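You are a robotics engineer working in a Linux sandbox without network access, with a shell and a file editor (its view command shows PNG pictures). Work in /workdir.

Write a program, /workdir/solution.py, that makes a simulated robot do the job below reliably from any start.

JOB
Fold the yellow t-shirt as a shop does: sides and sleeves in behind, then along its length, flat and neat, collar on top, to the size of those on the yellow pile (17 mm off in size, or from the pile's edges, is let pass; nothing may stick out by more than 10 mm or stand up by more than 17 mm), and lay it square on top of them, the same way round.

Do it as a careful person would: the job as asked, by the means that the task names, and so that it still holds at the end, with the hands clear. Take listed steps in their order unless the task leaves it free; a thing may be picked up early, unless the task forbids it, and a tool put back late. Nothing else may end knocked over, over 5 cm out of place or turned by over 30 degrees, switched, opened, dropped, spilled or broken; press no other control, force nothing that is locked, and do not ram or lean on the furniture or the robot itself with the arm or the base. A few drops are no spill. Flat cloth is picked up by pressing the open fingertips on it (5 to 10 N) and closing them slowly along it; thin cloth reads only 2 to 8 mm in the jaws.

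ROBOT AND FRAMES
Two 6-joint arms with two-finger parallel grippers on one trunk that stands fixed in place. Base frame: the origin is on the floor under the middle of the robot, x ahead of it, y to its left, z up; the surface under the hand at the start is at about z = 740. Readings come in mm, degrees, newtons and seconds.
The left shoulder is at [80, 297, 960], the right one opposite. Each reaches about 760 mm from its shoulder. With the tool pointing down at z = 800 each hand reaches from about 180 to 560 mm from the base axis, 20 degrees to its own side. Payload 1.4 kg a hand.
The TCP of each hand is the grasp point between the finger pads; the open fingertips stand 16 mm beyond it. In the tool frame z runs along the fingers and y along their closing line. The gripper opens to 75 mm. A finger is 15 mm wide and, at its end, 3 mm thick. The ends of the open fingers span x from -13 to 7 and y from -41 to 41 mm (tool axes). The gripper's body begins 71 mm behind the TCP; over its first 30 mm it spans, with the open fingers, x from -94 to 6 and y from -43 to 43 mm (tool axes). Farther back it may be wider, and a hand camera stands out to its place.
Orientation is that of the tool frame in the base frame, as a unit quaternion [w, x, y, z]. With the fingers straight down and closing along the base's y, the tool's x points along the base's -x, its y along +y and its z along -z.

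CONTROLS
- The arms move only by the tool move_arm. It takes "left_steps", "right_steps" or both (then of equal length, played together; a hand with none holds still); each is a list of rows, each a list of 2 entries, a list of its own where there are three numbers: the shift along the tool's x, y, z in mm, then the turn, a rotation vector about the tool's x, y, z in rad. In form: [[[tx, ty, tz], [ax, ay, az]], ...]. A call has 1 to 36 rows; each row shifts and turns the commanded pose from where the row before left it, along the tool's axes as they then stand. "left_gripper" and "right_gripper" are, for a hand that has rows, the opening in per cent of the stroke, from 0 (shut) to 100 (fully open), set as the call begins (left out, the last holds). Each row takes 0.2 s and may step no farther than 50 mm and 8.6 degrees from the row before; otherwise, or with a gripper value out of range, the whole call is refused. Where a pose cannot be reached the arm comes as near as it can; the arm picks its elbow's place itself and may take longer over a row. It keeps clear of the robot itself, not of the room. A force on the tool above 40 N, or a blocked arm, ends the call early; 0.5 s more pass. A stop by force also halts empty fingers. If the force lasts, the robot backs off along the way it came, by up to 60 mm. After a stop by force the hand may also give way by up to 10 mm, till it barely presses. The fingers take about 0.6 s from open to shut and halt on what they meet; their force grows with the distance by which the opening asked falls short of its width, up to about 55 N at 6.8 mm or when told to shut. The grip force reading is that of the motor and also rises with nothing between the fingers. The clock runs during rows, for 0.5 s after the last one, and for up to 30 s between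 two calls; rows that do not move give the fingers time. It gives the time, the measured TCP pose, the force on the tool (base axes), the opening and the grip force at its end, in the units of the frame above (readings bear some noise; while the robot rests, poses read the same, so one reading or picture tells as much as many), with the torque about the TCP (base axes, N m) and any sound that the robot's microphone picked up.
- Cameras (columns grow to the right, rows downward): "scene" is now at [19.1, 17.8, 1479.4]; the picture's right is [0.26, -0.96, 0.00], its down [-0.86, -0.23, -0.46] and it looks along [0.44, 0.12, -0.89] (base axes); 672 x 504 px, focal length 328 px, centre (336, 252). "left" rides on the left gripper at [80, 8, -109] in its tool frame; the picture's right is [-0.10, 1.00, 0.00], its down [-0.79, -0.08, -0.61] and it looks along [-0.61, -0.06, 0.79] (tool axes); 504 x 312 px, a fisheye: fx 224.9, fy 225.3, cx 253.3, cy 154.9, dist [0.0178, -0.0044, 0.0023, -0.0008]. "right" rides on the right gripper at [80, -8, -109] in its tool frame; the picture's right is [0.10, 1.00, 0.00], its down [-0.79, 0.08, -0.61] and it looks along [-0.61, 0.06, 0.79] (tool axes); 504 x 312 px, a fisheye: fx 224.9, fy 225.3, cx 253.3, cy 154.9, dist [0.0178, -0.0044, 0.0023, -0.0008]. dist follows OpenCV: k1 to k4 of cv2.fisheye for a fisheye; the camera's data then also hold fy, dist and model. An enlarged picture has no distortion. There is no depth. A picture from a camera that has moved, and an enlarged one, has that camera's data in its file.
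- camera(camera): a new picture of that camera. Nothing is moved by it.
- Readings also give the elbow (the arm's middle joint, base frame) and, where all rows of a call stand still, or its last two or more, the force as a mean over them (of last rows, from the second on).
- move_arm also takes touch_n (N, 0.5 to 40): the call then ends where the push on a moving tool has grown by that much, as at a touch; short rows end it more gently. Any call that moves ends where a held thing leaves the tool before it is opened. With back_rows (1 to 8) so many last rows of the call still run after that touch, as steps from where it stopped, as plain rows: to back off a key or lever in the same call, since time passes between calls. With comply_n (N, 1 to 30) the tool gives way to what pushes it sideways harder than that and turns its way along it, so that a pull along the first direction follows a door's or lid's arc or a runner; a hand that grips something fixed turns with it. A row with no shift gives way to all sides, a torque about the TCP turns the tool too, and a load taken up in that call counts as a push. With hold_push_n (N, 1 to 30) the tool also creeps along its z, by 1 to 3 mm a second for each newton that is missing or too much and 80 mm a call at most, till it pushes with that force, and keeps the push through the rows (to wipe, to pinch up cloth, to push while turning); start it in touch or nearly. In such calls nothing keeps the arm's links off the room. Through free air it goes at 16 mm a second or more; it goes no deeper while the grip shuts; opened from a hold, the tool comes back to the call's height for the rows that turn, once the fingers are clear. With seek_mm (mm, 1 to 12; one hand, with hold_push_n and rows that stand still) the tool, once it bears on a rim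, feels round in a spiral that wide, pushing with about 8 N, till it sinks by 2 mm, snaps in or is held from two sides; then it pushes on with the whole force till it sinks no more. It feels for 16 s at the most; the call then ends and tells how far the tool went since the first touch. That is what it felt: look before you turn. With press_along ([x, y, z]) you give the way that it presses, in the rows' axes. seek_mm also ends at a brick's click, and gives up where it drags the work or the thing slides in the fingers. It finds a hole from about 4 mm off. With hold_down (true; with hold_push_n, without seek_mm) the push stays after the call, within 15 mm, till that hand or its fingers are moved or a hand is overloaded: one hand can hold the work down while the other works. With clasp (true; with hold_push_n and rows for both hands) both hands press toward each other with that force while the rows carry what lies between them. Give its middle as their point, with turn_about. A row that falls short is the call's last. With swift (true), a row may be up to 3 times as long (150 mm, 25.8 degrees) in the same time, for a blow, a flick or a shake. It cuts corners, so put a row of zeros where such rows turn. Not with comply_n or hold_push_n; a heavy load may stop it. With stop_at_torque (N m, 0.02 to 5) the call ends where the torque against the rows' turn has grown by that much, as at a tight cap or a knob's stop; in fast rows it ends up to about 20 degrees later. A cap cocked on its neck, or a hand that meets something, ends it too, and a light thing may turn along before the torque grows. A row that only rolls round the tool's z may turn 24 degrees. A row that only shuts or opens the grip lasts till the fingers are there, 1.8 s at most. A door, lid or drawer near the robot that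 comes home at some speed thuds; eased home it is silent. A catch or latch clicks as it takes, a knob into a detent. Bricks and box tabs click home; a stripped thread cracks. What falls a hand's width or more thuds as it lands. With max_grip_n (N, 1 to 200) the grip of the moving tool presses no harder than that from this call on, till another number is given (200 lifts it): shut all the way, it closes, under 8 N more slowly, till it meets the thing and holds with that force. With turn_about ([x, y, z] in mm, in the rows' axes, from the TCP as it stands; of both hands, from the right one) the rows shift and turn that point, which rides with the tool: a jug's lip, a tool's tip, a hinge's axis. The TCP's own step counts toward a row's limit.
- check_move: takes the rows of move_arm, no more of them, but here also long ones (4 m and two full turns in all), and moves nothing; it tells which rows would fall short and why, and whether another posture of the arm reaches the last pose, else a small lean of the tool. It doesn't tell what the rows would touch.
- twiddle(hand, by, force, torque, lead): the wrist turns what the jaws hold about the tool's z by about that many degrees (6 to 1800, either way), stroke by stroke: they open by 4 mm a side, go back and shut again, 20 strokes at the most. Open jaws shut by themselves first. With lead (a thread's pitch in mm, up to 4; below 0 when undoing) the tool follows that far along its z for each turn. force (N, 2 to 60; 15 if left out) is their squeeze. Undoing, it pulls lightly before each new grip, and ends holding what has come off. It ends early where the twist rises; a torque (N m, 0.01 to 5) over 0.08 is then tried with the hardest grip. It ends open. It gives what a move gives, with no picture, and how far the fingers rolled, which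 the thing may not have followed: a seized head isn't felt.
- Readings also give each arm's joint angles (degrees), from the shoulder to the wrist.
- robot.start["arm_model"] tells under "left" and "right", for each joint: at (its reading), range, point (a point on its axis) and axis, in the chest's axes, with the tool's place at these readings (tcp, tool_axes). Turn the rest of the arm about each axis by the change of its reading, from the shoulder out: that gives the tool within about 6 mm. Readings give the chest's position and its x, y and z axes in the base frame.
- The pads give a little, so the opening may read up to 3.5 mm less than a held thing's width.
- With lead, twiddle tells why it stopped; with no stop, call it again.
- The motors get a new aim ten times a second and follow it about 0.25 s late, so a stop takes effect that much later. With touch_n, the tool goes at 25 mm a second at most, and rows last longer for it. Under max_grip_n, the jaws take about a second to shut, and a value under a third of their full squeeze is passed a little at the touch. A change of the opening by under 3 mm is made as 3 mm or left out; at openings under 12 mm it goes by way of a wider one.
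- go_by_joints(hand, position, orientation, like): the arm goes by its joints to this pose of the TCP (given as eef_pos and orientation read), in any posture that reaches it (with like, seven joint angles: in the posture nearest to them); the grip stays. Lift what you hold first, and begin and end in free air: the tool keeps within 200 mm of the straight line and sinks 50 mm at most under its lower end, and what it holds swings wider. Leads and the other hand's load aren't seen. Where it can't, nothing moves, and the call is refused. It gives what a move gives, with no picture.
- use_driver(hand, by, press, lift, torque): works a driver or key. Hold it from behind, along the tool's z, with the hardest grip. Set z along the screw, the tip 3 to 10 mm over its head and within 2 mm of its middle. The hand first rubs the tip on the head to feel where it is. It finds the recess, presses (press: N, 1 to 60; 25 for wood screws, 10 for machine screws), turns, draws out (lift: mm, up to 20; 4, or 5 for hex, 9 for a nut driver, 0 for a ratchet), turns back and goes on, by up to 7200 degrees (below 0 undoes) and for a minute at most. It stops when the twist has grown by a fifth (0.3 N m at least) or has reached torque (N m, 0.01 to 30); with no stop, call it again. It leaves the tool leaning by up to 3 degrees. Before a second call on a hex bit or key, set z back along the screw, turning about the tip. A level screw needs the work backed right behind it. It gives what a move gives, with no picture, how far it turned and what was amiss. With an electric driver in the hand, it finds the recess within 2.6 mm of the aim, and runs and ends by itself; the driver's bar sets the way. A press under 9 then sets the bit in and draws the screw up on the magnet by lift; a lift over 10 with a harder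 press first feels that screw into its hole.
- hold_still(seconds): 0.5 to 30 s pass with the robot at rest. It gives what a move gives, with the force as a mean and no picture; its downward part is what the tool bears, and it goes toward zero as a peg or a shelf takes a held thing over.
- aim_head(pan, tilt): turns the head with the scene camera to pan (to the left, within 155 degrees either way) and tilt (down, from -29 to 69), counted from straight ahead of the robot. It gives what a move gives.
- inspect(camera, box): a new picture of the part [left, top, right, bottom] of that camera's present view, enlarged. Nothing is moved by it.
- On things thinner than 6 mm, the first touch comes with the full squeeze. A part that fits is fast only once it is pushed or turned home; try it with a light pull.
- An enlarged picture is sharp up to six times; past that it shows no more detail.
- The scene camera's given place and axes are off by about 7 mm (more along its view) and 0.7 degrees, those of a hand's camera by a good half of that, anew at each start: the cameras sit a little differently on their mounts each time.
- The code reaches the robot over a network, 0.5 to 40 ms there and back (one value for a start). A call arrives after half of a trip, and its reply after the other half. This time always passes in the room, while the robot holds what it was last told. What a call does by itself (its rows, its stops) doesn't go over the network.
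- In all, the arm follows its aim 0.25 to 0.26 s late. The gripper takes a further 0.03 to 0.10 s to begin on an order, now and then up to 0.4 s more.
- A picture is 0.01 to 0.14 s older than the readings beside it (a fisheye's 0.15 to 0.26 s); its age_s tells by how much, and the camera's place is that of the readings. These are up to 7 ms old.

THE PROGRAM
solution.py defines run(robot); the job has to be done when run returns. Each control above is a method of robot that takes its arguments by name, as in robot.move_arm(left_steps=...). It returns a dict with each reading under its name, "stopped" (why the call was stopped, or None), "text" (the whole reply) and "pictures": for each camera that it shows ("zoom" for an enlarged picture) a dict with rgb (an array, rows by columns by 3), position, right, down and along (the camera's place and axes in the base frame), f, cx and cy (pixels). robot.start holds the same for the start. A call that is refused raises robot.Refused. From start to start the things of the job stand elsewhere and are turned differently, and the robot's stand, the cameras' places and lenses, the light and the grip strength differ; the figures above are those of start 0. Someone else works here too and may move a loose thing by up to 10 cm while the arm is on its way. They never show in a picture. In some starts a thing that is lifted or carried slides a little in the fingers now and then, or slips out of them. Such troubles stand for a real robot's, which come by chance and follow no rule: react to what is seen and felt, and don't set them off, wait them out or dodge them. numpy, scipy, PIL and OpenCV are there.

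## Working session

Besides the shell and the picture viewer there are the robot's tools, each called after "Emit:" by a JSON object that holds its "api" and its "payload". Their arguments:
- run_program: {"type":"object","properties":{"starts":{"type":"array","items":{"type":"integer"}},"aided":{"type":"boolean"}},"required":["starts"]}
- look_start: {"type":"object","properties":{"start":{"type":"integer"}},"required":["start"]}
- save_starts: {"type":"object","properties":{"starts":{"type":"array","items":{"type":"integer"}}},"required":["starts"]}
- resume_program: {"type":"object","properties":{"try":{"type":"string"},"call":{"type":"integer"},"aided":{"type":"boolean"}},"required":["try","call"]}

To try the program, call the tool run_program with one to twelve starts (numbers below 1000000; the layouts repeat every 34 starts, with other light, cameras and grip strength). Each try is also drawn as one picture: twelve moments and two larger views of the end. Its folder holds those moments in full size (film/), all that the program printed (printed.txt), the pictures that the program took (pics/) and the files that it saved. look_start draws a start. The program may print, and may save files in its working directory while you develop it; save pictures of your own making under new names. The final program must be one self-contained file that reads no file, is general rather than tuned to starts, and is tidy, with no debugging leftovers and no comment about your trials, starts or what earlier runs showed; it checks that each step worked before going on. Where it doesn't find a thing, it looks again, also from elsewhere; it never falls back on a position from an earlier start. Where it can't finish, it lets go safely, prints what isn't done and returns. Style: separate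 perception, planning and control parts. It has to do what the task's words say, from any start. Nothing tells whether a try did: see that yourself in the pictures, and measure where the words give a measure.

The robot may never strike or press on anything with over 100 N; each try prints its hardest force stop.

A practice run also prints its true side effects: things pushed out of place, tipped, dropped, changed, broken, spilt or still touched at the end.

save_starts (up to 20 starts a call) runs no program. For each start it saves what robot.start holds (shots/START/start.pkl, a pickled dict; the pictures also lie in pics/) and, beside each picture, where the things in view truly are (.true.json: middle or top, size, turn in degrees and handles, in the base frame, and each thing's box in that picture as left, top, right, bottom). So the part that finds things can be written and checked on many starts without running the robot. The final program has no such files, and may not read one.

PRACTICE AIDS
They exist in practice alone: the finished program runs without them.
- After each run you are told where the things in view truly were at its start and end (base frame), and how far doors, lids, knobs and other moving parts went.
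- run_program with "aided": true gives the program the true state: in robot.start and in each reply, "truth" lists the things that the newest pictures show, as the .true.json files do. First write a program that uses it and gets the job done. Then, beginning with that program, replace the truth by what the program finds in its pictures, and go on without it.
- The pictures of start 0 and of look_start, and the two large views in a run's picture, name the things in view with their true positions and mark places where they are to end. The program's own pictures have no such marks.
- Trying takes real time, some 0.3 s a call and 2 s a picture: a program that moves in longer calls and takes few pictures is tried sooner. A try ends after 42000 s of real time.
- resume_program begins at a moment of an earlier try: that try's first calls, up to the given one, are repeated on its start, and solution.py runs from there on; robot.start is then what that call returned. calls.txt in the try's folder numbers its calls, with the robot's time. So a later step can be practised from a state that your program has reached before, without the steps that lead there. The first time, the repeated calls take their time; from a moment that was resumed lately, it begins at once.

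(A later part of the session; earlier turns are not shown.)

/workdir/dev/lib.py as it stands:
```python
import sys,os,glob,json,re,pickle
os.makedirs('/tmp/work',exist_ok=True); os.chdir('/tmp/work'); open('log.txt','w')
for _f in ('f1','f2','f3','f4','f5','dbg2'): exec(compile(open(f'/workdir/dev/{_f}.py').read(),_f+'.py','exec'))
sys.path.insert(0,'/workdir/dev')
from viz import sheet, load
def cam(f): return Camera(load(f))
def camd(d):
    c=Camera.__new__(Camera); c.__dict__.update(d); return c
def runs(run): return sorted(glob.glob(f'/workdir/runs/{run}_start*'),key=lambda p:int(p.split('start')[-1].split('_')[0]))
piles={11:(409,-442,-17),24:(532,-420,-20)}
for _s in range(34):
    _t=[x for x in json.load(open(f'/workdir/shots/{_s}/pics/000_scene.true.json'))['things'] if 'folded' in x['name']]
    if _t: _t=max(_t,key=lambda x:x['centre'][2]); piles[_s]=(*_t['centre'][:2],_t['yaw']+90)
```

```bash
cd /workdir/dev; cat f4.py
```

```text
# ---------------------------------------------------------------- control

FRICTION = np.radians([0.33, 1.0, 1.15, 1.85, 1.2, 1.5])     # how far each joint trails its command
STIFFNESS = np.array([80, 80, 80, 10, 10, 10.0])              # N m for each radian that a joint is held back
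FINGER_POINT = np.array([5.5, 2.5, 16.0])                     # a shut finger's point as the hand's camera sees it
ROW_MM, ROW_RAD, CALL_ROWS, STROKE = 48.0, np.radians(8.3), 13, 75.0


class Arm:
    """One arm: what it was told, what it reads, and what pictures and touches say about its true place."""

    def __init__(self, start, hand):
        self.hand, self.chain = hand, Chain(start, hand)
        # The errors of the joints (6), of the base's place (2), and of the camera's place (3) and turn (3).
        self.errors, self.seen_at = np.zeros(14), None
        self.doubt = np.diag(np.r_[np.radians([0.9, 1.5, 1.5, 2.2, 1.6, 2.3]), 6, 6, 4, 4, 5, [0.006] * 3] ** 2)
        self.read(start)
        self.goal = Goal(np.zeros(3), 0.0)
        self.halted()

    def read(self, reply):
        self.reading = {"position": reply[self.hand + "_eef_pos"], "orientation": reply[self.hand + "_orientation"],
                        "like": reply[self.hand + "_joint angles"]}
        self.joints = np.radians(self.reading["like"])[Chain.JOINTS]
        self.push = reply[self.hand + "_contact_force"][2]
        self.opening = reply[self.hand + "_opening"]

    def halted(self):
        """The measured pose has become the commanded one."""
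        self.command = np.array(self.reading["position"]), quaternion_matrix(self.reading["orientation"])
        self.lead, self.goal = np.zeros(6), self.stance

    @property
    def q(self):
        """The joints as they truly stand."""
        return self.joints + self.errors[:6]

    @property
    def tip(self):
        return self.chain.tip(self.q)

    @property
    def stance(self):
        return self.chain.goal(self.q, self.goal)

    def is_near(self, q):
        turn = Rot.from_matrix(self.chain.forward(q)[1].T @ self.chain.forward(self.q)[1]).magnitude()
        return np.linalg.norm(self.chain.tip(q) - self.tip) < 18 and turn < np.radians(8)

    def friction(self, q):
        """The friction grows at shoulder and elbow with the reach."""
        beyond = max(np.linalg.norm(self.chain.tip(q)[:2] - self.chain.base) - 200, 0)
        return FRICTION * (1 + beyond * np.array([0, 0.0027, 0.0004, 0, 0, 0]))

    def bend(self, q, load):
        """How far the command must lie beyond this posture for the fingertips to press down with the load."""
        tcp, tool, points, axes = self.chain.forward(q)
        return cross(axes, tcp + tool @ TIP - points) @ UP * -load / 1000 / STIFFNESS

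    def commands(self, postures, load):
        """The joint angles to command so that the joints, for all their friction, pass through these postures."""
        now, lead, commands = self.q, self.lead, []
        for q in postures:
            way, band = q - now, self.friction(q)
            moves = np.abs(way) > np.radians(0.13)
            keeps = (lead * way > 0) & (np.abs(np.abs(lead) / band - 1.1) < 0.5) & (len(postures) <= 4)
            lead = np.where(moves & ~keeps, np.sign(way) * band, lead)
            now = np.where(moves, q, now)
            commands.append(now - self.errors[:6] + lead + self.bend(now, load))
        return commands

    def arrived(self, command, joints, load):
        """A call has ended with this commanded pose, made from these joint angles."""
        band = 1.6 * self.friction(self.q)
        self.command, self.lead = command, np.clip(joints - self.joints - self.bend(self.q, load), -band, band)

    def _true_pose(self, errors):
        return self.chain.forward(self.joints + errors[:6], np.r_[errors[6:8], 0])[:2]

    def true_camera(self, camera, errors=None):
        """The hand's camera where it truly is, if the arm has these errors."""
        errors = self.errors if errors is None else errors
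        (read_tcp, read_tool), (tcp, tool) = self.chain.forward(self.joints)[:2], self._true_pose(errors)
        true = copy.copy(camera)
        true.position = tcp + tool @ (read_tool.T @ (camera.position - read_tcp) + errors[8:11])
        true.axes = tool @ Rot.from_rotvec(errors[11:]).as_matrix() @ read_tool.T @ camera.axes
        return true

    def believe(self, errors, doubt):
        self.errors, self.doubt = errors, (doubt + doubt.T) / 2
        self.chain.shift, self.chain.offsets = np.r_[errors[6:8], 0], errors[:6]

    def _slopes(self, measure):
        steps = np.diag(np.sqrt(np.diag(self.doubt)) * 0.01)
        return np.array([(measure(self.errors + step) - measure(self.errors)) / step.sum() for step in steps]).T

    def _learn(self, measure, seen, noise):
        """A Kalman step, unless what was seen is past belief."""
        slopes, news = self._slopes(measure), seen - measure(self.errors)
        spread = slopes @ self.doubt @ slopes.T + noise ** 2 * np.eye(len(news))
        if news @ np.linalg.solve(spread, news) < 25:
            gain = self.doubt @ slopes.T @ np.linalg.inv(spread)
            self.believe(self.errors + gain @ news, self.doubt - gain @ slopes @ self.doubt)

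    def learn_touch(self, z):
        """The fingertips rest on something at height z."""
        note(f"  {self.hand} touch: off {self.tip[2] - z:.1f}")
        self._learn(lambda errors: self.chain.tip(self.joints + errors[:6])[2:], z, 2.5)

    def learn_fingers(self, camera):
        """How the camera sits on its mount, from where it sees the points of the empty fingers."""
        for side in -1, 1:
            def pixel(errors):
                tcp, tool = self._true_pose(errors)
                point = (FINGER_POINT + (0, self.opening / 2, 0)) * (1, side, 1)
                return self.true_camera(camera, errors).project(tcp + tool @ point)

            seen = fingertip_pixel(camera, pixel(self.errors))
            if seen is not None:
                self._learn(pixel, seen, 1.5)

    def learn_place(self, camera, field, z):
        """Where the arm truly is, from cloth edges that the scene camera has mapped. False if they don't match."""
        if self.seen_at is not None:
            moved = min(np.abs(self.joints - self.seen_at).max() / 0.4, 1.0)
            self.doubt = self.doubt + np.diag([np.radians(0.08 + 0.25 * moved) ** 2] * 6 + [0] * 8)
        self.seen_at, pivot, true = self.joints, self.tip, self.true_camera(camera)

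        def move(errors):
            other = self.true_camera(camera, errors)
            turn = other.axes @ true.axes.T
            return np.r_[other.position - pivot - turn @ (true.position - pivot), Rot.from_matrix(turn).as_rotvec()]

        slopes = self._slopes(move)
        prior = slopes @ self.doubt @ slopes.T
        change, posterior, agree = register(true, field, z, prior, pivot)
        note(f"  {self.hand} sees: change {change[:3]} {np.degrees(change[3:])} share {agree.mean():.2f} n {agree.sum()} surprise {change @ np.linalg.solve(prior, change):.0f}")
        if agree.mean() < 0.25 or agree.sum() < 80 or change @ np.linalg.solve(prior, change) > 70:
            return False
        gain = self.doubt @ slopes.T @ np.linalg.inv(prior)
        self.believe(self.errors + gain @ change, self.doubt - gain @ (prior - posterior) @ gain.T)
        return True


class Motion:
    """Moves both arms together. Openings (mm) and loads (N) are given as {hand: value}."""

    def __init__(self, robot):
        self.robot = robot
        self.arms = {hand: Arm(robot.start, hand) for hand in HANDS}
        self.chains = {hand: arm.chain for hand, arm in self.arms.items()}

    def _read(self, reply):
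        for arm in self.arms.values():
            arm.read(reply)
        probe(self, t=reply["t"])

    def settle(self, hands):
        """Command the measured pose, so that it is known again what the arms are told."""
        for hand in hands:
            reading = {name: [float(x) for x in value] for name, value in self.arms[hand].reading.items()}
            try:
                self._read(self.robot.go_by_joints(hand=hand, **reading))
            except self.robot.Refused as refusal:
                note(f"  settle refused {refusal}")
                self._read(self.robot.hold_still(seconds=0.5))
            self.arms[hand].halted()

    def _call(self, rows, openings=None, **options):
        """One call with these rows for each hand. False if it was stopped or fell short."""
        options.update({hand + "_steps": steps for hand, steps in rows.items()})
        options.update({hand + "_gripper": 100 * openings[hand] / STROKE for hand in rows if openings})
        try:
            reply = self.robot.move_arm(**options)
        except self.robot.Refused as refusal:
            self._read(self.robot.hold_still(seconds=0.5))
            self.settle(rows)
            raise Setback(f"a move was refused ({refusal})") from refusal
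        self._read(reply)
        if reply["stopped"]:
            note(f"  STOP {reply['stopped']}")
            for arm in self.arms.values():
                arm.halted()
        elif any("hand out of reach" in name for name in reply):
            note(f"  SHORT {[(k[:5], v) for k, v in reply.items() if 'out of reach' in k]}")
            self.settle(rows)
        else:
            return True
        return False

    def _rows(self, commands):
        """Rows of {hand: (step, pose after it, joint angles aimed at)} that pass through the commands."""
        rows, last = [], {hand: self.arms[hand].command for hand in commands}
        for aims in zip(*commands.values()):
            steps = {}
            for hand, joints in zip(commands, aims):
                (place, tool), (tcp, axes) = last[hand], self.chains[hand].forward(joints)[:2]
                steps[hand] = tcp - place, Rot.from_matrix(tool.T @ axes).as_rotvec(), joints
            parts = 1 + int(max(max(np.linalg.norm(shift) / ROW_MM, np.linalg.norm(turn) / ROW_RAD)
                                for shift, turn, _ in steps.values()))
            for _ in range(parts):
                rows.append({})
                for hand, (shift, turn, joints) in steps.items():
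                    place, tool = last[hand]
                    last[hand] = place + shift / parts, tool @ Rot.from_rotvec(turn / parts).as_matrix()
                    rows[-1][hand] = [(tool.T @ shift / parts).tolist(), (turn / parts).tolist()], last[hand], joints
        return rows

    def follow(self, postures, openings=None, rest=0, loads=None):
        """Play lists of true postures, and then rest for so many rows. False if that ended early."""
        loads = loads or dict.fromkeys(postures, 0.0)
        rows = self._rows({hand: self.arms[hand].commands(way + way[-1:] * rest, loads[hand])
                           for hand, way in postures.items()})
        calls = -(-len(rows) // CALL_ROWS)
        for i in range(calls):
            part = rows[i * len(rows) // calls:(i + 1) * len(rows) // calls]
            if not self._call({hand: [row[hand][0] for row in part] for hand in postures}, openings):
                return False
            for hand in postures:
                self.arms[hand].arrived(*part[-1][hand][1:], loads[hand])
        return True

    def _arrive(self, postures, openings, rest):
        """Follow the postures through free air. False if the arms haven't come to the last ones."""
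        if not self.follow(postures, openings, rest):
            return False
        astray = [hand for hand, way in postures.items() if not self.arms[hand].is_near(way[-1])]
        if astray: note(f"  ASTRAY {[(h, self.arms[h].tip - self.chains[h].tip(postures[h][-1])) for h in astray]}")
        self.settle(astray)
        return not astray

    def _goal_rows(self, route, step):
        rows, starts = [], {hand: self.arms[hand].goal for hand in route[0]}
        for ends in route:
            count = max(starts[hand].rows_to(ends[hand], step) for hand in ends)
            rows += [{hand: starts[hand].toward(ends[hand], i / count) for hand in ends} for i in range(1, count + 1)]
            starts = ends
        return rows

    def _postures(self, rows, caution=0):
        postures, now = {hand: [] for hand in rows[0]}, {hand: arm.q for hand, arm in self.arms.items()}
        for row in rows:
            now = solve_both(self.chains, row, now, True, caution)
            for hand in row:
                postures[hand].append(now[hand])
        return postures

    def _aim_at(self, goals):
        for hand, goal in goals.items():
            self.arms[hand].goal = goal

    def nearest(self, rows):
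        """Which of the {hand: goal} the fingertips are nearest to."""
        return np.argmin([sum(np.linalg.norm(goal.tip - self.arms[hand].tip) for hand, goal in row.items()) for row in rows])

    def glide(self, route, step, openings=None, check=lambda: None):
        """Move the fingertips through a list of {hand: goal} in straight lines, at `step` mm a row."""
        rows = self._goal_rows(route, step)
        for caution in range(3):
            arrived = self._arrive(self._postures(rows, caution), openings, 0)
            check()
            if arrived:
                break
            rows = rows[self.nearest(rows):]
        if max(np.linalg.norm(goal.tip - self.arms[hand].tip) for hand, goal in route[-1].items()) > 35:
            raise Setback("an arm didn't get where it should")
        self._aim_at(route[-1])

    def feel(self, goals, step, **options):
        """A straight move that is meant to end in touch, and so may end early."""
        self.follow(self._postures(self._goal_rows([goals], step)), **options)
        self._aim_at(goals)

    def _swing(self, ends, clear=850.0):
        """Postures that lead by the joints to these, with the fingertips kept high on the way."""
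        count, postures = 2, {}
        for hand, end in ends.items():
            poses = [self.chains[hand].forward(q)[:2] for q in np.linspace(self.arms[hand].q, end, 9)]
            for (a, a_axes), (b, b_axes) in zip(poses, poses[1:]):
                rows = max(np.linalg.norm(b - a) / 40, Rot.from_matrix(a_axes.T @ b_axes).magnitude() / 0.125)
                count = max(count, int(np.ceil(8 * rows)))
        for hand, end in ends.items():
            arm, chain, postures[hand] = self.arms[hand], self.chains[hand], []
            for i, q in enumerate(np.linspace(arm.q, end, count + 1)[1:-1], 1):
                goal = chain.goal(q, Goal(arm.tip, 0.0, slack=0.3))
                height = min(clear, arm.tip[2] + 25 * i, chain.tip(end)[2] + 25 * (count - i))
                postures[hand].append(chain.solve(goal.but(UP * max(height - goal.tip[2], 0)), q)[0])
            postures[hand].append(end)
        return postures

    def gap(self, postures):
        return ball_gaps(*(arm.chain.balls(postures.get(hand, arm.q)) for hand, arm in self.arms.items())).min()

    def _safest_order(self, ends):
        """Both arms together, or one after the other where that keeps them farther apart."""
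        def merit(order):
            postures, least = {}, 40.0
            for hands in order:
                for share in np.linspace(0.1, 1, 10):
                    postures.update({hand: (1 - share) * self.arms[hand].q + share * ends[hand] for hand in hands})
                    least = min(least, self.gap(postures))
            return least - 5 * len(order)

        in_turn = [[(hand,), (OTHER[hand],)] for hand in ends if OTHER[hand] in ends]
        return max([[tuple(ends)]] + in_turn, key=merit)

    def travel(self, goals, openings=None, rest=0):
        """Take the empty hands to the goals."""
        for caution in range(3):
            ends = solve_both(self.chains, goals, {hand: arm.q for hand, arm in self.arms.items() if hand not in goals},
                              caution=caution)
            order = self._safest_order({hand: ends[hand] for hand in goals})
            if all(self._arrive(self._swing({hand: ends[hand] for hand in hands}), openings, rest * (hands is order[-1]))
                   for hands in order):
                return self._aim_at(goals)
        raise Setback("an arm didn't get where it should")

    def bear(self, loads):
        """Press straight down, from where the fingertips rest."""
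        for hand, load in loads.items():
            arm = self.arms[hand]
            arm.lead = np.clip(arm.bend(arm.q, load), -arm.friction(arm.q) / 2, arm.friction(arm.q) / 2)
        self.follow({hand: [self.arms[hand].q] for hand in loads}, loads=loads)

    def grip(self, openings, **options):
        """Set the jaws and leave the arms as they are."""
        self._call({hand: [[[0, 0, 0], [0, 0, 0]]] for hand in openings}, openings, **options)


class Hands:
    """Takes cloth up, carries it and lets go of it."""

    LOAD, SQUEEZE = 7.0, 40.0

    def __init__(self, robot):
        self.robot, self.motion = robot, Motion(robot)
        self.arms, self.chains = self.motion.arms, self.motion.chains
        self.way = []      # the goals passed since the cloth was taken up

    def park(self):
        self.motion.travel(PARK)
        self.motion.settle(HANDS)

    def picture(self, hand):
        return Camera(self.robot.camera(camera=hand)["pictures"][hand])

    def hover(self, pinches):
        self.motion.travel({hand: pinch.goal.but(UP * (70 + 10 * pinch.thick)) for hand, pinch in pinches.items()},
                           {hand: pinch.opening for hand, pinch in pinches.items()}, rest=2)

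    def find_bearings(self, hand, field, z):
        """Match what the hand sees with the distance field of the cloth's edge; if need be from higher up.

        Gives the picture that matched.
        """
        arm = self.arms[hand]
        for _ in range(3):
            camera = self.picture(hand)
            arm.learn_fingers(camera)
            if arm.learn_place(camera, field, z):
                return arm.true_camera(camera)
            self.motion.travel({hand: arm.goal.but(UP * 45, slack=0.5)}, rest=2)
        raise Setback("a hand doesn't see the cloth where it should be")

    def _press(self, pinches, load):
        """Lower the open fingertips till they touch, and press."""
        goals = {hand: pinch.goal for hand, pinch in pinches.items()}
        for depth in 2, 7, 12, 17:
            self.motion.feel({hand: goal.but(-UP * depth) for hand, goal in goals.items()}, 9.5)
            goals = {hand: goal for hand, goal in goals.items()
                     if self.arms[hand].push < 5 and self.arms[hand].tip[2] < goal.tip[2] - depth + 5}
            if not goals:
                break
        self.motion.bear(dict.fromkeys(pinches, load))
        weak = [hand for hand in pinches if self.arms[hand].push < 0.8 * self.LOAD]
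        if weak:
            self.motion.bear(dict.fromkeys(weak, load))
        state(self.motion, f"press {depth} {weak}", pinches)
        for hand, pinch in pinches.items():
            arm, goal = self.arms[hand], pinch.goal
            if not pinch.thick and abs(arm.tip[2] - goal.tip[2]) < 14:
                arm.learn_touch(max(goal.tip[2] + 1, TABLE_Z + (arm.opening / 2 + 3) * abs(direction(goal.tilt)[1])))
            arm.goal = replace(goal, tip=arm.tip) if pinch.scoop is None else arm.stance

    def _close(self, pinches):
        shut, scoops = dict.fromkeys(pinches, 0.0), [np.linalg.norm(0 if p.scoop is None else p.scoop) for p in pinches.values()]
        if not any(scoops):
            return self.motion.grip(shut, max_grip_n=self.SQUEEZE)
        rows = 3 + any(pinch.thick for pinch in pinches.values())
        self.motion.feel({hand: self.arms[hand].goal.but(pinch.scoop) for hand, pinch in pinches.items()}, max(scoops) / rows,
                         openings=shut, rest=7 - rows, loads=dict.fromkeys(pinches, self.LOAD))

    def pinch(self, pinches):
        """Take the cloth up from over the goals, trying again where a hand misses it. Gives {hand: hold}."""
        holds = {}
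        for attempt in range(3):
            self.motion.glide([{hand: pinch.goal.but(UP * (26 + 10 * pinch.thick)) for hand, pinch in pinches.items()}], 15,
                              {hand: pinch.opening for hand, pinch in pinches.items()})
            self._press(pinches, self.LOAD + 2 * attempt)
            peek(self, pinches)
            self._close(pinches)
            peek(self, pinches)
            note("  landed " + str({h: ((self.arms[h].tip - p.goal.tip).round(1), self.arms[h].opening, self.arms[h].push) for h, p in pinches.items()}))
            holds.update({hand: Hold(pinch, self.arms[hand].stance) for hand, pinch in pinches.items()
                          if pinch.least < self.arms[hand].opening < THICKEST})
            pinches = {hand: pinch.again() for hand, pinch in pinches.items() if hand not in holds}
            if not pinches:
                self.way = [{hand: self.arms[hand].goal for hand in holds}]
                return holds
            note("  MISSED " + str(list(pinches)))
            self.motion.grip(dict.fromkeys(pinches, 26.0))
            self.motion.glide([{hand: pinch.goal.but(UP * 48 + 6 * np.array(pinch.deeper) * pinch.thick)
                                for hand, pinch in pinches.items()}], 20)
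        raise Setback("the cloth can't be taken up")

    def _check_hold(self):
        if any(self.arms[hand].opening < THINNEST for hand in self.way[0]):
            raise Setback("the cloth has slipped out of the fingers")

    def carry(self, route, step):
        self.way += route
        self.motion.glide(route, step, check=self._check_hold)

    def release(self, away, openings=None):
        """Open the jaws, and leave by a list of {hand: shift from here}."""
        state(self.motion, "laid", away[0])
        self.way = []
        self.motion.grip(openings or dict.fromkeys(away[0], 40.0))
        self.motion.glide([{hand: self.arms[hand].goal.but(shift, slack=0.5) for hand, shift in row.items()} for row in away], 19)

    def put_back(self):
        """Let go of whatever is held: what hangs from two hands is first taken back the way it came."""
        way, self.way = self.way, []
        held = [hand for hand, arm in self.arms.items() if arm.opening < THICKEST]
        if way and len(way[0]) > 1 and max(arm.tip[2] for arm in self.arms.values()) > TABLE_Z + 70:
            back = way[self.motion.nearest(way)::-1]
            self.motion.glide(back[:-1] + [{hand: goal.but(UP * 15) for hand, goal in way[0].items()}], 25)
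        if held:
            self.release([dict.fromkeys(held, UP * 70)])


class Overlook:
    """Looks down on the pile with the right hand's camera, always from one place, so that its errors cancel."""

    def __init__(self, hands, mapped, packet):
        """`mapped` is the pile's frame as the scene camera has it."""
        self.hands, self.arm, self.mapped = hands, hands.arms["right"], mapped
        self.goal = plan_overlook(mapped, self.arm.chain)
        self._go()
        camera = hands.find_bearings("right", GRID.distance(GRID.fill(mapped.put(PILE_OUTLINE))), PILE_RIM_Z)
        self.goal, self.bearings = self.arm.goal, (self.arm.errors, self.arm.doubt)
        view = View(camera, PILE_RIM_Z)
        self.bare = GRID.distance(view.cloth & GRID.fill(mapped.put(rectangle(-25, 255, 120))))
        self.pile = find_pile(view, packet.frame.put(PACKET.outline)) or mapped
        shot("bare", camera, mapped=mapped, pile=self.pile, packet=packet)

    def _go(self):
        self.hands.motion.travel({"right": self.goal}, {"right": STROKE}, rest=2)

    def recall(self):
        """Go by the errors that the arm has over the pile."""
        self.arm.believe(*self.bearings)

    def find(self, packet, guess):
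        """The frame of the folded shirt on the pile, or None."""
        self.recall()
        self._go()
        camera = self.arm.true_camera(self.hands.picture("right"))
        found = packet.find_on_pile(camera, self.bare, guess)
        shot("survey", camera, guess=guess, found=found, pile=self.pile, packet=packet)
        return found
```

```bash
cd /workdir/dev; cat f5.py; cat fake.py; cat u1.py
```

```text
# ---------------------------------------------------------------- the job

class Job:
    """Does one step after the other, and looks after each what has become of the shirt."""

    SQUARE, PASSABLE, SIZE_SLACK = 11.0, 15.0, 17.0      # how far off is left alone, let pass, and allowed in size

    def __init__(self, robot):
        self.eyes, self.hands = Eyes(robot), Hands(robot)
        self.right = self.hands.arms["right"]
        self.undone = "the shirt isn't folded"

    def do(self):
        self.hands.park()
        packet = self.fold(self.eyes.search([(OPEN, range(-180, 180, 4))]))
        if max(abs(packet.length - FOLDED_LENGTH), abs(packet.width - FOLDED_WIDTH)) > self.SIZE_SLACK:
            print(f"The folded shirt measures {packet.length:.0f} by {packet.width:.0f} mm, which isn't the pile's size.")
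        self.undone = "the shirt is folded, but isn't on the pile"
        on_pile = self.bring_to_pile(packet)
        self.undone = "the shirt is folded and on the pile, but not square on it"
        self.square_up(*on_pile)
        self.hands.park()

    def recover(self, setback):
        print(f"Looking again: {setback}.")
        self.hands.put_back()
        self.hands.park()

    def attempt(self, shirt, plan, step):
        """Take the shirt up and do the step. Gives the shirt as it is seen afterwards."""
        places = [(plan.stage, plan.end), (shirt.stage, shirt.frame)]
        try:
            step(shirt, plan, self.take(shirt, plan))
            self.hands.park()
            places[0] = plan.stage, plan.end
        except Setback as setback:
            self.recover(setback)
            places.reverse()
        return self.eyes.find(places)

    def take(self, shirt, plan):
        self.hands.hover(plan.pinches)
        self.eyes.check_unmoved(shirt.view)
        for hand in plan.pinches:
            self.hands.find_bearings(hand, shirt.field, shirt.stage.z)
        return self.hands.pinch(plan.pinches)

    def fold(self, shirt):
        for _ in range(9):
            if shirt.stage is STRIP:
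                shirt = self.attempt(shirt, LengthFold(shirt), self.fold_length)
            elif shirt.stage is FLAPPED:
                shirt = self.attempt(shirt, SideFold(shirt), self.fold_side)
            elif Turn.is_needed(shirt):
                shirt = self.attempt(shirt, Turn(shirt, self.eyes.pile, self.hands.chains), self.turn)
            else:
                shirt = self.attempt(shirt, Flip(shirt), self.flip)
            if shirt.stage is PACKET:
                return shirt
        raise Setback(f"it is still {shirt.stage.name} after several tries")

    def turn(self, _, plan, holds):
        self.hands.carry(plan.route(holds), 25)
        self.hands.release(plan.away)

    def flip(self, _, plan, holds):
        self.hands.carry(plan.rise(holds), 35)
        self.hands.carry(plan.descent(holds), 25)
        self.hands.release(plan.away)

    def fold_side(self, shirt, plan, holds):
        self.hands.carry(plan.route(holds, self.eyes.glimpse(shirt.stage, shirt.frame)), 22)
        self.hands.release(plan.away, plan.RELEASE)

    def fold_length(self, strip, plan, holds):
        route, hem = plan.draw(holds)
        self.hands.carry(route, 22)
        hem = self.eyes.follow(strip, lambda u, v: u < 105, hem, 45, 21) or hem
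        self.hands.carry(plan.lay(hem), 22)
        self.hands.release(plan.away, dict.fromkeys(HANDS, plan.RELEASE))

    def slide(self, _, plan, holds):
        self.hands.carry(plan.route(holds["right"]), 30)
        self.hands.release(plan.away, {"right": plan.RELEASE})

    def tow(self, packet, plan, holds):
        route, legs = plan.begin(holds["right"])
        self.hands.carry(route, 25)
        shirt = plan.start
        for until in legs:
            route, shirt = plan.leg(self.right.tip[:2], shirt, until)
            self.hands.carry(route, 30)
            state(self.hands.motion, f"left {until}", ["right"])
            if until in plan.LOOKS:
                shirt = self.eyes.follow(packet, plan.corner.near_tail, shirt, 30, 14) or shirt
        printed = self.look_for_print(packet, plan.end, 45)
        self.hands.carry(plan.finish(self.right.tip[:2], printed), 10)
        self.hands.release(plan.away, {"right": plan.RELEASE})

    def look_for_print(self, packet, guess, reach):
        around = guess.put(rectangle(-30 - reach, 255 + reach, 155 + reach))
        return packet.find_print(self.eyes.close_up(around, PILE_TOP_Z + PRINT_HEIGHT), guess, reach)

    def bring_to_pile(self, packet):
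        """Gives the folded shirt as it was last measured, the overlook, and about where the shirt now lies."""
        overlook = None
        for attempt in range(6):
            if not self.eyes.measure_pile(packet):
                continue
            if overlook is None or misfit(*offset(self.eyes.pile, overlook.mapped)).max() > 14:
                overlook = Overlook(self.hands, self.eyes.pile, packet)
            plan = plan_approach(packet, place_on(overlook.mapped, packet), self.right.chain.base, 3 + 6 * attempt)
            note(f"PLAN {type(plan).__name__} {getattr(plan, 'probe', '')} to {plan.end.put(FOLDED_MIDDLE)} {plan.end.angle:.0f}")
            if isinstance(plan, Slide):
                packet = self.attempt(packet, plan, self.slide)
                continue
            try:
                self.eyes.check_unmoved(self.eyes.pile_view)
                holds = self.take(packet, plan)
                overlook.recall()
                self.tow(packet, plan, holds)
                return packet, overlook, plan.end
            except Setback as setback:
                lying = plan.lying(self.right.tip[:2]) if plan.hold else packet.frame
                self.recover(setback)
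            if gap_between(lying, plan.end) < -25:
                return packet, overlook, lying
            packet = self.eyes.find([(PACKET, lying)])
        raise Setback("it can't be brought there")

    def locate(self, packet, overlook, guess):
        """The frame of the shirt on the pile: from the overlook, or else with the scene camera's help."""
        found = overlook.find(packet, guess)
        if found is None:
            self.hands.park()
            printed = self.look_for_print(packet, guess, 100)
            found = printed and (overlook.find(packet, printed) or printed)
        if found is None:
            raise Setback("it can't be made out there")
        note(f"SURVEY {offset(found, place_on(overlook.pile, packet))} misfit {misfit(*offset(found, place_on(overlook.pile, packet)))}")
        return found

    def nudge(self, packet, start, place):
        """Pull the shirt on the pile toward its place. Gives the frame in which it is then expected."""
        if misfit(*offset(start, place)).max() < 60:
            plan, step = plan_nudge(packet, start, place), self.slide
        else:
            on_pile = (np.abs(offset(start.moved((-62, -94)), place)[0]) < (115, 95)).all()
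            plan, step = Tow(packet, start, place, FOLD_CORNER, self.right.chain.base, on_pile), self.tow
        note(f"NUDGE side {plan.side} at {start.local(plan.pinches['right'].goal.tip[:2])} by {offset(plan.end, start)}")
        try:
            self.hands.hover(plan.pinches)
            step(packet, plan, self.hands.pinch(plan.pinches))
        except Setback as setback:
            self.recover(setback)
            return start
        return plan.end

    def square_up(self, packet, overlook, guess):
        place = place_on(overlook.pile, packet)
        found = self.locate(packet, overlook, guess)
        for _ in range(3):
            if misfit(*offset(found, place)).max() > self.SQUARE:
                found = self.locate(packet, overlook, self.nudge(packet, found, place))
        off = misfit(*offset(found, place)).max()
        if off > self.PASSABLE:
            raise Setback(f"an edge lies {off:.0f} mm off")


def run(robot):
    job = Job(robot)
    try:
        job.do()
    except (Setback, robot.Refused) as setback:
        print(f"Not done: {job.undone} ({setback}).")
        for step in job.hands.put_back, job.hands.put_back, job.hands.park:
            with contextlib.suppress(Setback, robot.Refused):
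                step()
"""dry run: perfect arms, still pictures"""
import sys,os,pickle,json,numpy as np
os.makedirs('/tmp/fake_start'+sys.argv[1],exist_ok=True); os.chdir('/tmp/fake_start'+sys.argv[1]); open('log.txt','w')
exec(open('/workdir/solution.py').read())
s=int(sys.argv[1])%34
class R:
    class Refused(Exception): pass
    def __init__(self):
        self.start=pickle.load(open(f'/workdir/shots/{s}/start.pkl','rb')); self.r=dict(self.start); self.r['stopped']=None
        self.r['truth']=json.load(open(f'/workdir/shots/{s}/pics/000_scene.true.json'))['things']
        self.C={h:Chain(self.start,h) for h in HANDS}; self.q={h:self.C[h].zero.copy() for h in HANDS}; self.cmd={h:(self.C[h].tcp,self.C[h].tool) for h in HANDS}
    def aim_head(self,**k): return self.r
    def hold_still(self,**k): return self.r
    def camera(self,camera): return self.r
    def inspect(self,camera,box): return dict(self.r,pictures={'zoom':self.r['pictures']['scene']})
    def move_arm(self,**k):
        self.n=getattr(self,"n",0)+1
        for h in HANDS:
            if h+'_steps' not in k: continue
            assert len(k[h+'_steps'])<=36
            for sh,tu in k[h+'_steps']:
                assert np.linalg.norm(sh)<=50 and np.linalg.norm(tu)<=.15
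                p,T=self.cmd[h]; self.cmd[h]=p,T=p+T@sh,T@Rot.from_rotvec(tu).as_matrix()
                for _ in range(4):
                    a,A,pts,ax=self.C[h].forward(self.q[h]); Jm=np.vstack([cross(ax,a-pts).T,ax.T*100])
                    self.q[h]=self.q[h]+np.linalg.solve(Jm.T@Jm+np.eye(6),Jm.T@np.r_[p-a,100*Rot.from_matrix(T@A.T).as_rotvec()])
            a,A,_,_=self.C[h].forward(self.q[h]); d=np.degrees(self.q[h])
            self.r[h+'_joint angles']=[d[0],d[1],0,*d[2:]]; self.r[h+'_eef_pos']=a; x=Rot.from_matrix(A).as_quat(); self.r[h+'_orientation']=[x[3],*x[:3]]
            if h+'_gripper' in k: self.r[h+'_opening']=max(k[h+'_gripper']*.75,2.5)
            n=len(k[h+'_steps'])
        self.r['t']+=n*.2+.5
        return dict(self.r)
FRICTION=FRICTION*0
Arm.learn_place=lambda *a,**k:True; Arm.learn_fingers=lambda *a,**k:None

_n=[0]; _S=Shape
class Shape:
    share=1.;strain=0.
    def __init__(self,edge,frame,outline): self.frame=frame
    def at(self,u,v): return self.frame.at(u,v)
def side_edge(view,mask,frame,side,r): u=np.arange(*r,dtype=float); return u,np.full(len(u),90.*side)
def square_up(view,mask,frame,length): _n[0]=length; return frame
def end_edge(view,mask,frame,end,r): v=np.arange(*r,dtype=float); return v,np.full(len(v),float(_n[0]) if end>0 else 0.)
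def fit_box(view,mask,frame): return frame,229,189
View.blob=lambda self,near,z=None: self.grid.fill(near)>0
_r=R(); _t=_r.r['truth']; _Q=[centred(_t[1]['centre'][:2],_t[1]['yaw']+90,229) if len(_t)>1 else centred((409,-442),-17,229)]
find_pile=lambda view,other:(_Q[0],1.0)
Job.press=lambda self,goals,*a,**k: self.m.glide([goals])
follow_edges=lambda view,mask,model,guess,*a:(guess,1.0)
class Print:
    def __init__(self,*a): pass
    def find(self,camera,guess,z): return guess,1.0
os.environ["FAKE"]="1"
run(_r); print('t',_r.r['t'])
exec(open('/workdir/dev/lib.py').read())
# search on the last run's first scene pictures, and the later stages on its zooms
class R:
    def __init__(s,d):
        s.scene=[f for f in sorted(glob.glob(d+'/pics/*scene.png')) if '/000_' not in f]
        s.zooms=[f for f in sorted(glob.glob(d+'/pics/*zoom.png')) if json.load(open(f[:-4]+'.json'))['position'][2]>1300]; s.i=0
    def aim_head(s,**k): pass
    def camera(s,camera): return {'pictures':{'scene':load(s.scene[-1])}}
    def inspect(s,**k): return {'pictures':{'zoom':load(s.zooms[s.i])}}
for d in runs(sys.argv[1]):
    r=R(d); e=Eyes(r); note('=== '+d); t0=time.time()
    s=e.search([(OPEN,range(-180,180,4))]); note(f'time {time.time()-t0:.1f}'); e.check_unmoved(s.view)
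    r.i=1; s=e._measure(OPEN,Turn._place(s)); note(f'needed {s and Turn.is_needed(s)}')
    r.i=2; s=e._measure(FLAPPED,Flip.end)
    p=SideFold(s); r.i=3; p._drawn_by(e.glimpse(FLAPPED,s.frame),0)
    r.i=4; s=e._measure(STRIP,p.end)
    L=open(d+'/log.txt').read(); m=re.search(r'hem guess \[ *(\S+) +(\S+) *\] (\S+) found (.*)',L); g=Frame((float(m[1]),float(m[2])),float(m[3])); note('  old '+m[4])
    r.i=5; H=e.follow(s,lambda u,v:u<105,g,45,21); note(f'  new {H and (g.local(H.origin),round(H.angle-g.angle,1))}')
    r.i=7; s=e._measure(PACKET,LengthFold(s)._folded(H or g))
    r.i=8; e.measure_pile(s); note('  old '+re.search('PILE.*',L)[0])
print(open('log.txt').read())
```

```bash
cd /workdir/dev; ls /workdir/runs/026_start462/pics | head -30; cat /workdir/runs/026_start462/pics/001_scene.json /workdir/runs/026_start462/pics/00[2-4]*zoom.json 2>/dev/null | head -c 2000; echo; cat viz.py | head -30; cat /workdir/shots/3/pics/000_scene.true.json | head -c 1500
```

```text
000_left.json
000_left.png
000_right.json
000_right.png
000_scene.json
000_scene.png
005_scene.json
005_scene.png
007_zoom.json
007_zoom.png
012_left.json
012_left.png
013_right.json
013_right.png
028_zoom.json
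028_zoom.png
033_left.json
033_left.png
034_right.json
034_right.png
054_zoom.json
054_zoom.png
059_left.json
059_left.png
060_right.json
060_right.png
068_zoom.json
068_zoom.png
079_zoom.json
079_zoom.png

import numpy as np, cv2, json, glob, os, sys
from PIL import Image
def load(p):
    d=json.load(open(p.replace('.png','.json'))); d={k:(np.array(v) if isinstance(v,list) else v) for k,v in d.items()}
    d['rgb']=np.array(Image.open(p).convert('RGB')); return d
def project(c,P):
    d=np.asarray(P,float)-c['position']; x,y,z=d@c['right'],d@c['down'],d@c['along']
    if c.get('model')=='fisheye':
        r=np.hypot(x,y)+1e-9; th=np.arctan2(r,z); k=c['dist']; td=th*(1+k[0]*th**2+k[1]*th**4+k[2]*th**6+k[3]*th**8)
        return np.stack([c['cx']+c['f']*td*x/r,c['cy']+c['fy']*td*y/r],-1)
    return np.stack([c['cx']+c['f']*x/z,c['cy']+c['f']*y/z],-1)
def top(c,x0=100,x1=900,y0=-700,y1=600,z=742,s=1.0,grid=True):
    X,Y=np.meshgrid(np.arange(x1,x0,-s),np.arange(y1,y0,-s),indexing='ij')
    uv=project(c,np.stack([X,Y,np.full_like(X,z)],-1)).astype(np.float32)
    im=cv2.remap(c['rgb'],uv[...,0]-.5,uv[...,1]-.5,cv2.INTER_LINEAR)
    if grid:
        for x in range(-200,1300,100):
            for y in range(-1000,1000,100):
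                cv2.drawMarker(im,(int((y1-y)/s),int((x1-x)/s)),(0,0,255),cv2.MARKER_CROSS,7)
            cv2.putText(im,str(x),(0,int((x1-x)/s)),0,.4,(0,0,255))
        for y in range(-1000,1000,100): cv2.putText(im,str(y),(int((y1-y)/s),10),0,.4,(0,0,255))
    return im
def sheet(ims,out,cols=3,w=None):
    ims=[np.array(Image.open(i).convert('RGB')) if isinstance(i,str) else i for i in ims]
    if w: ims=[cv2.resize(i,(w,int(i.shape[0]*w/i.shape[1])),interpolation=cv2.INTER_AREA) for i in ims]
    W=max(i.shape[1] for i in ims);H=max(i.shape[0] for i in ims);rows=(len(ims)+cols-1)//cols
    S=np.zeros((rows*H,cols*W,3),np.uint8)
    for k,i in enumerate(ims): S[k//cols*H:k//cols*H+i.shape[0],k%cols*W:k%cols*W+i.shape[1]]=i
    Image.fromarray(S).save(out)
def last(): return sorted(glob.glob('/workdir/runs/*'),key=lambda p:int(os.path.basename(p).split('_')[0]))[-1]
{"time_s": 0.0, "things": [{"name": "yellow t-shirt", "centre": [474.0, -21.0, 742.0], "corners": [[215.0, 98.0, 742.0], [279.0, -229.0, 742.0], [635.0, -246.0, 743.0], [538.0, 249.0, 743.0]], "top_z": 749.0, "own_corners": [[215.0, 98.0, 742.0], [279.0, -229.0, 742.0], [635.0, -246.0, 743.0], [538.0, 249.0, 743.0]], "lies_open": 1.0, "neck": [673.0, 18.0, 742.0], "box": [253, 183, 406, 315]}, {"name": "folded yellow t-shirt", "centre": [370.0, -378.0, 771.0], "size": [189.0, 229.0, 21.0], "yaw": -84.0, "tilt": 0, "foot_top_z": [761.0, 782.0], "box": [414, 222, 491, 290]}, {"name": "folded yellow t-shirt", "centre": [382.0, -369.0, 750.0], "size": [189.0, 229.0, 21.0], "yaw": -86.0, "tilt": 0, "foot_top_z": [738.0, 762.0], "box": [411, 227, 479, 290]}]}
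```

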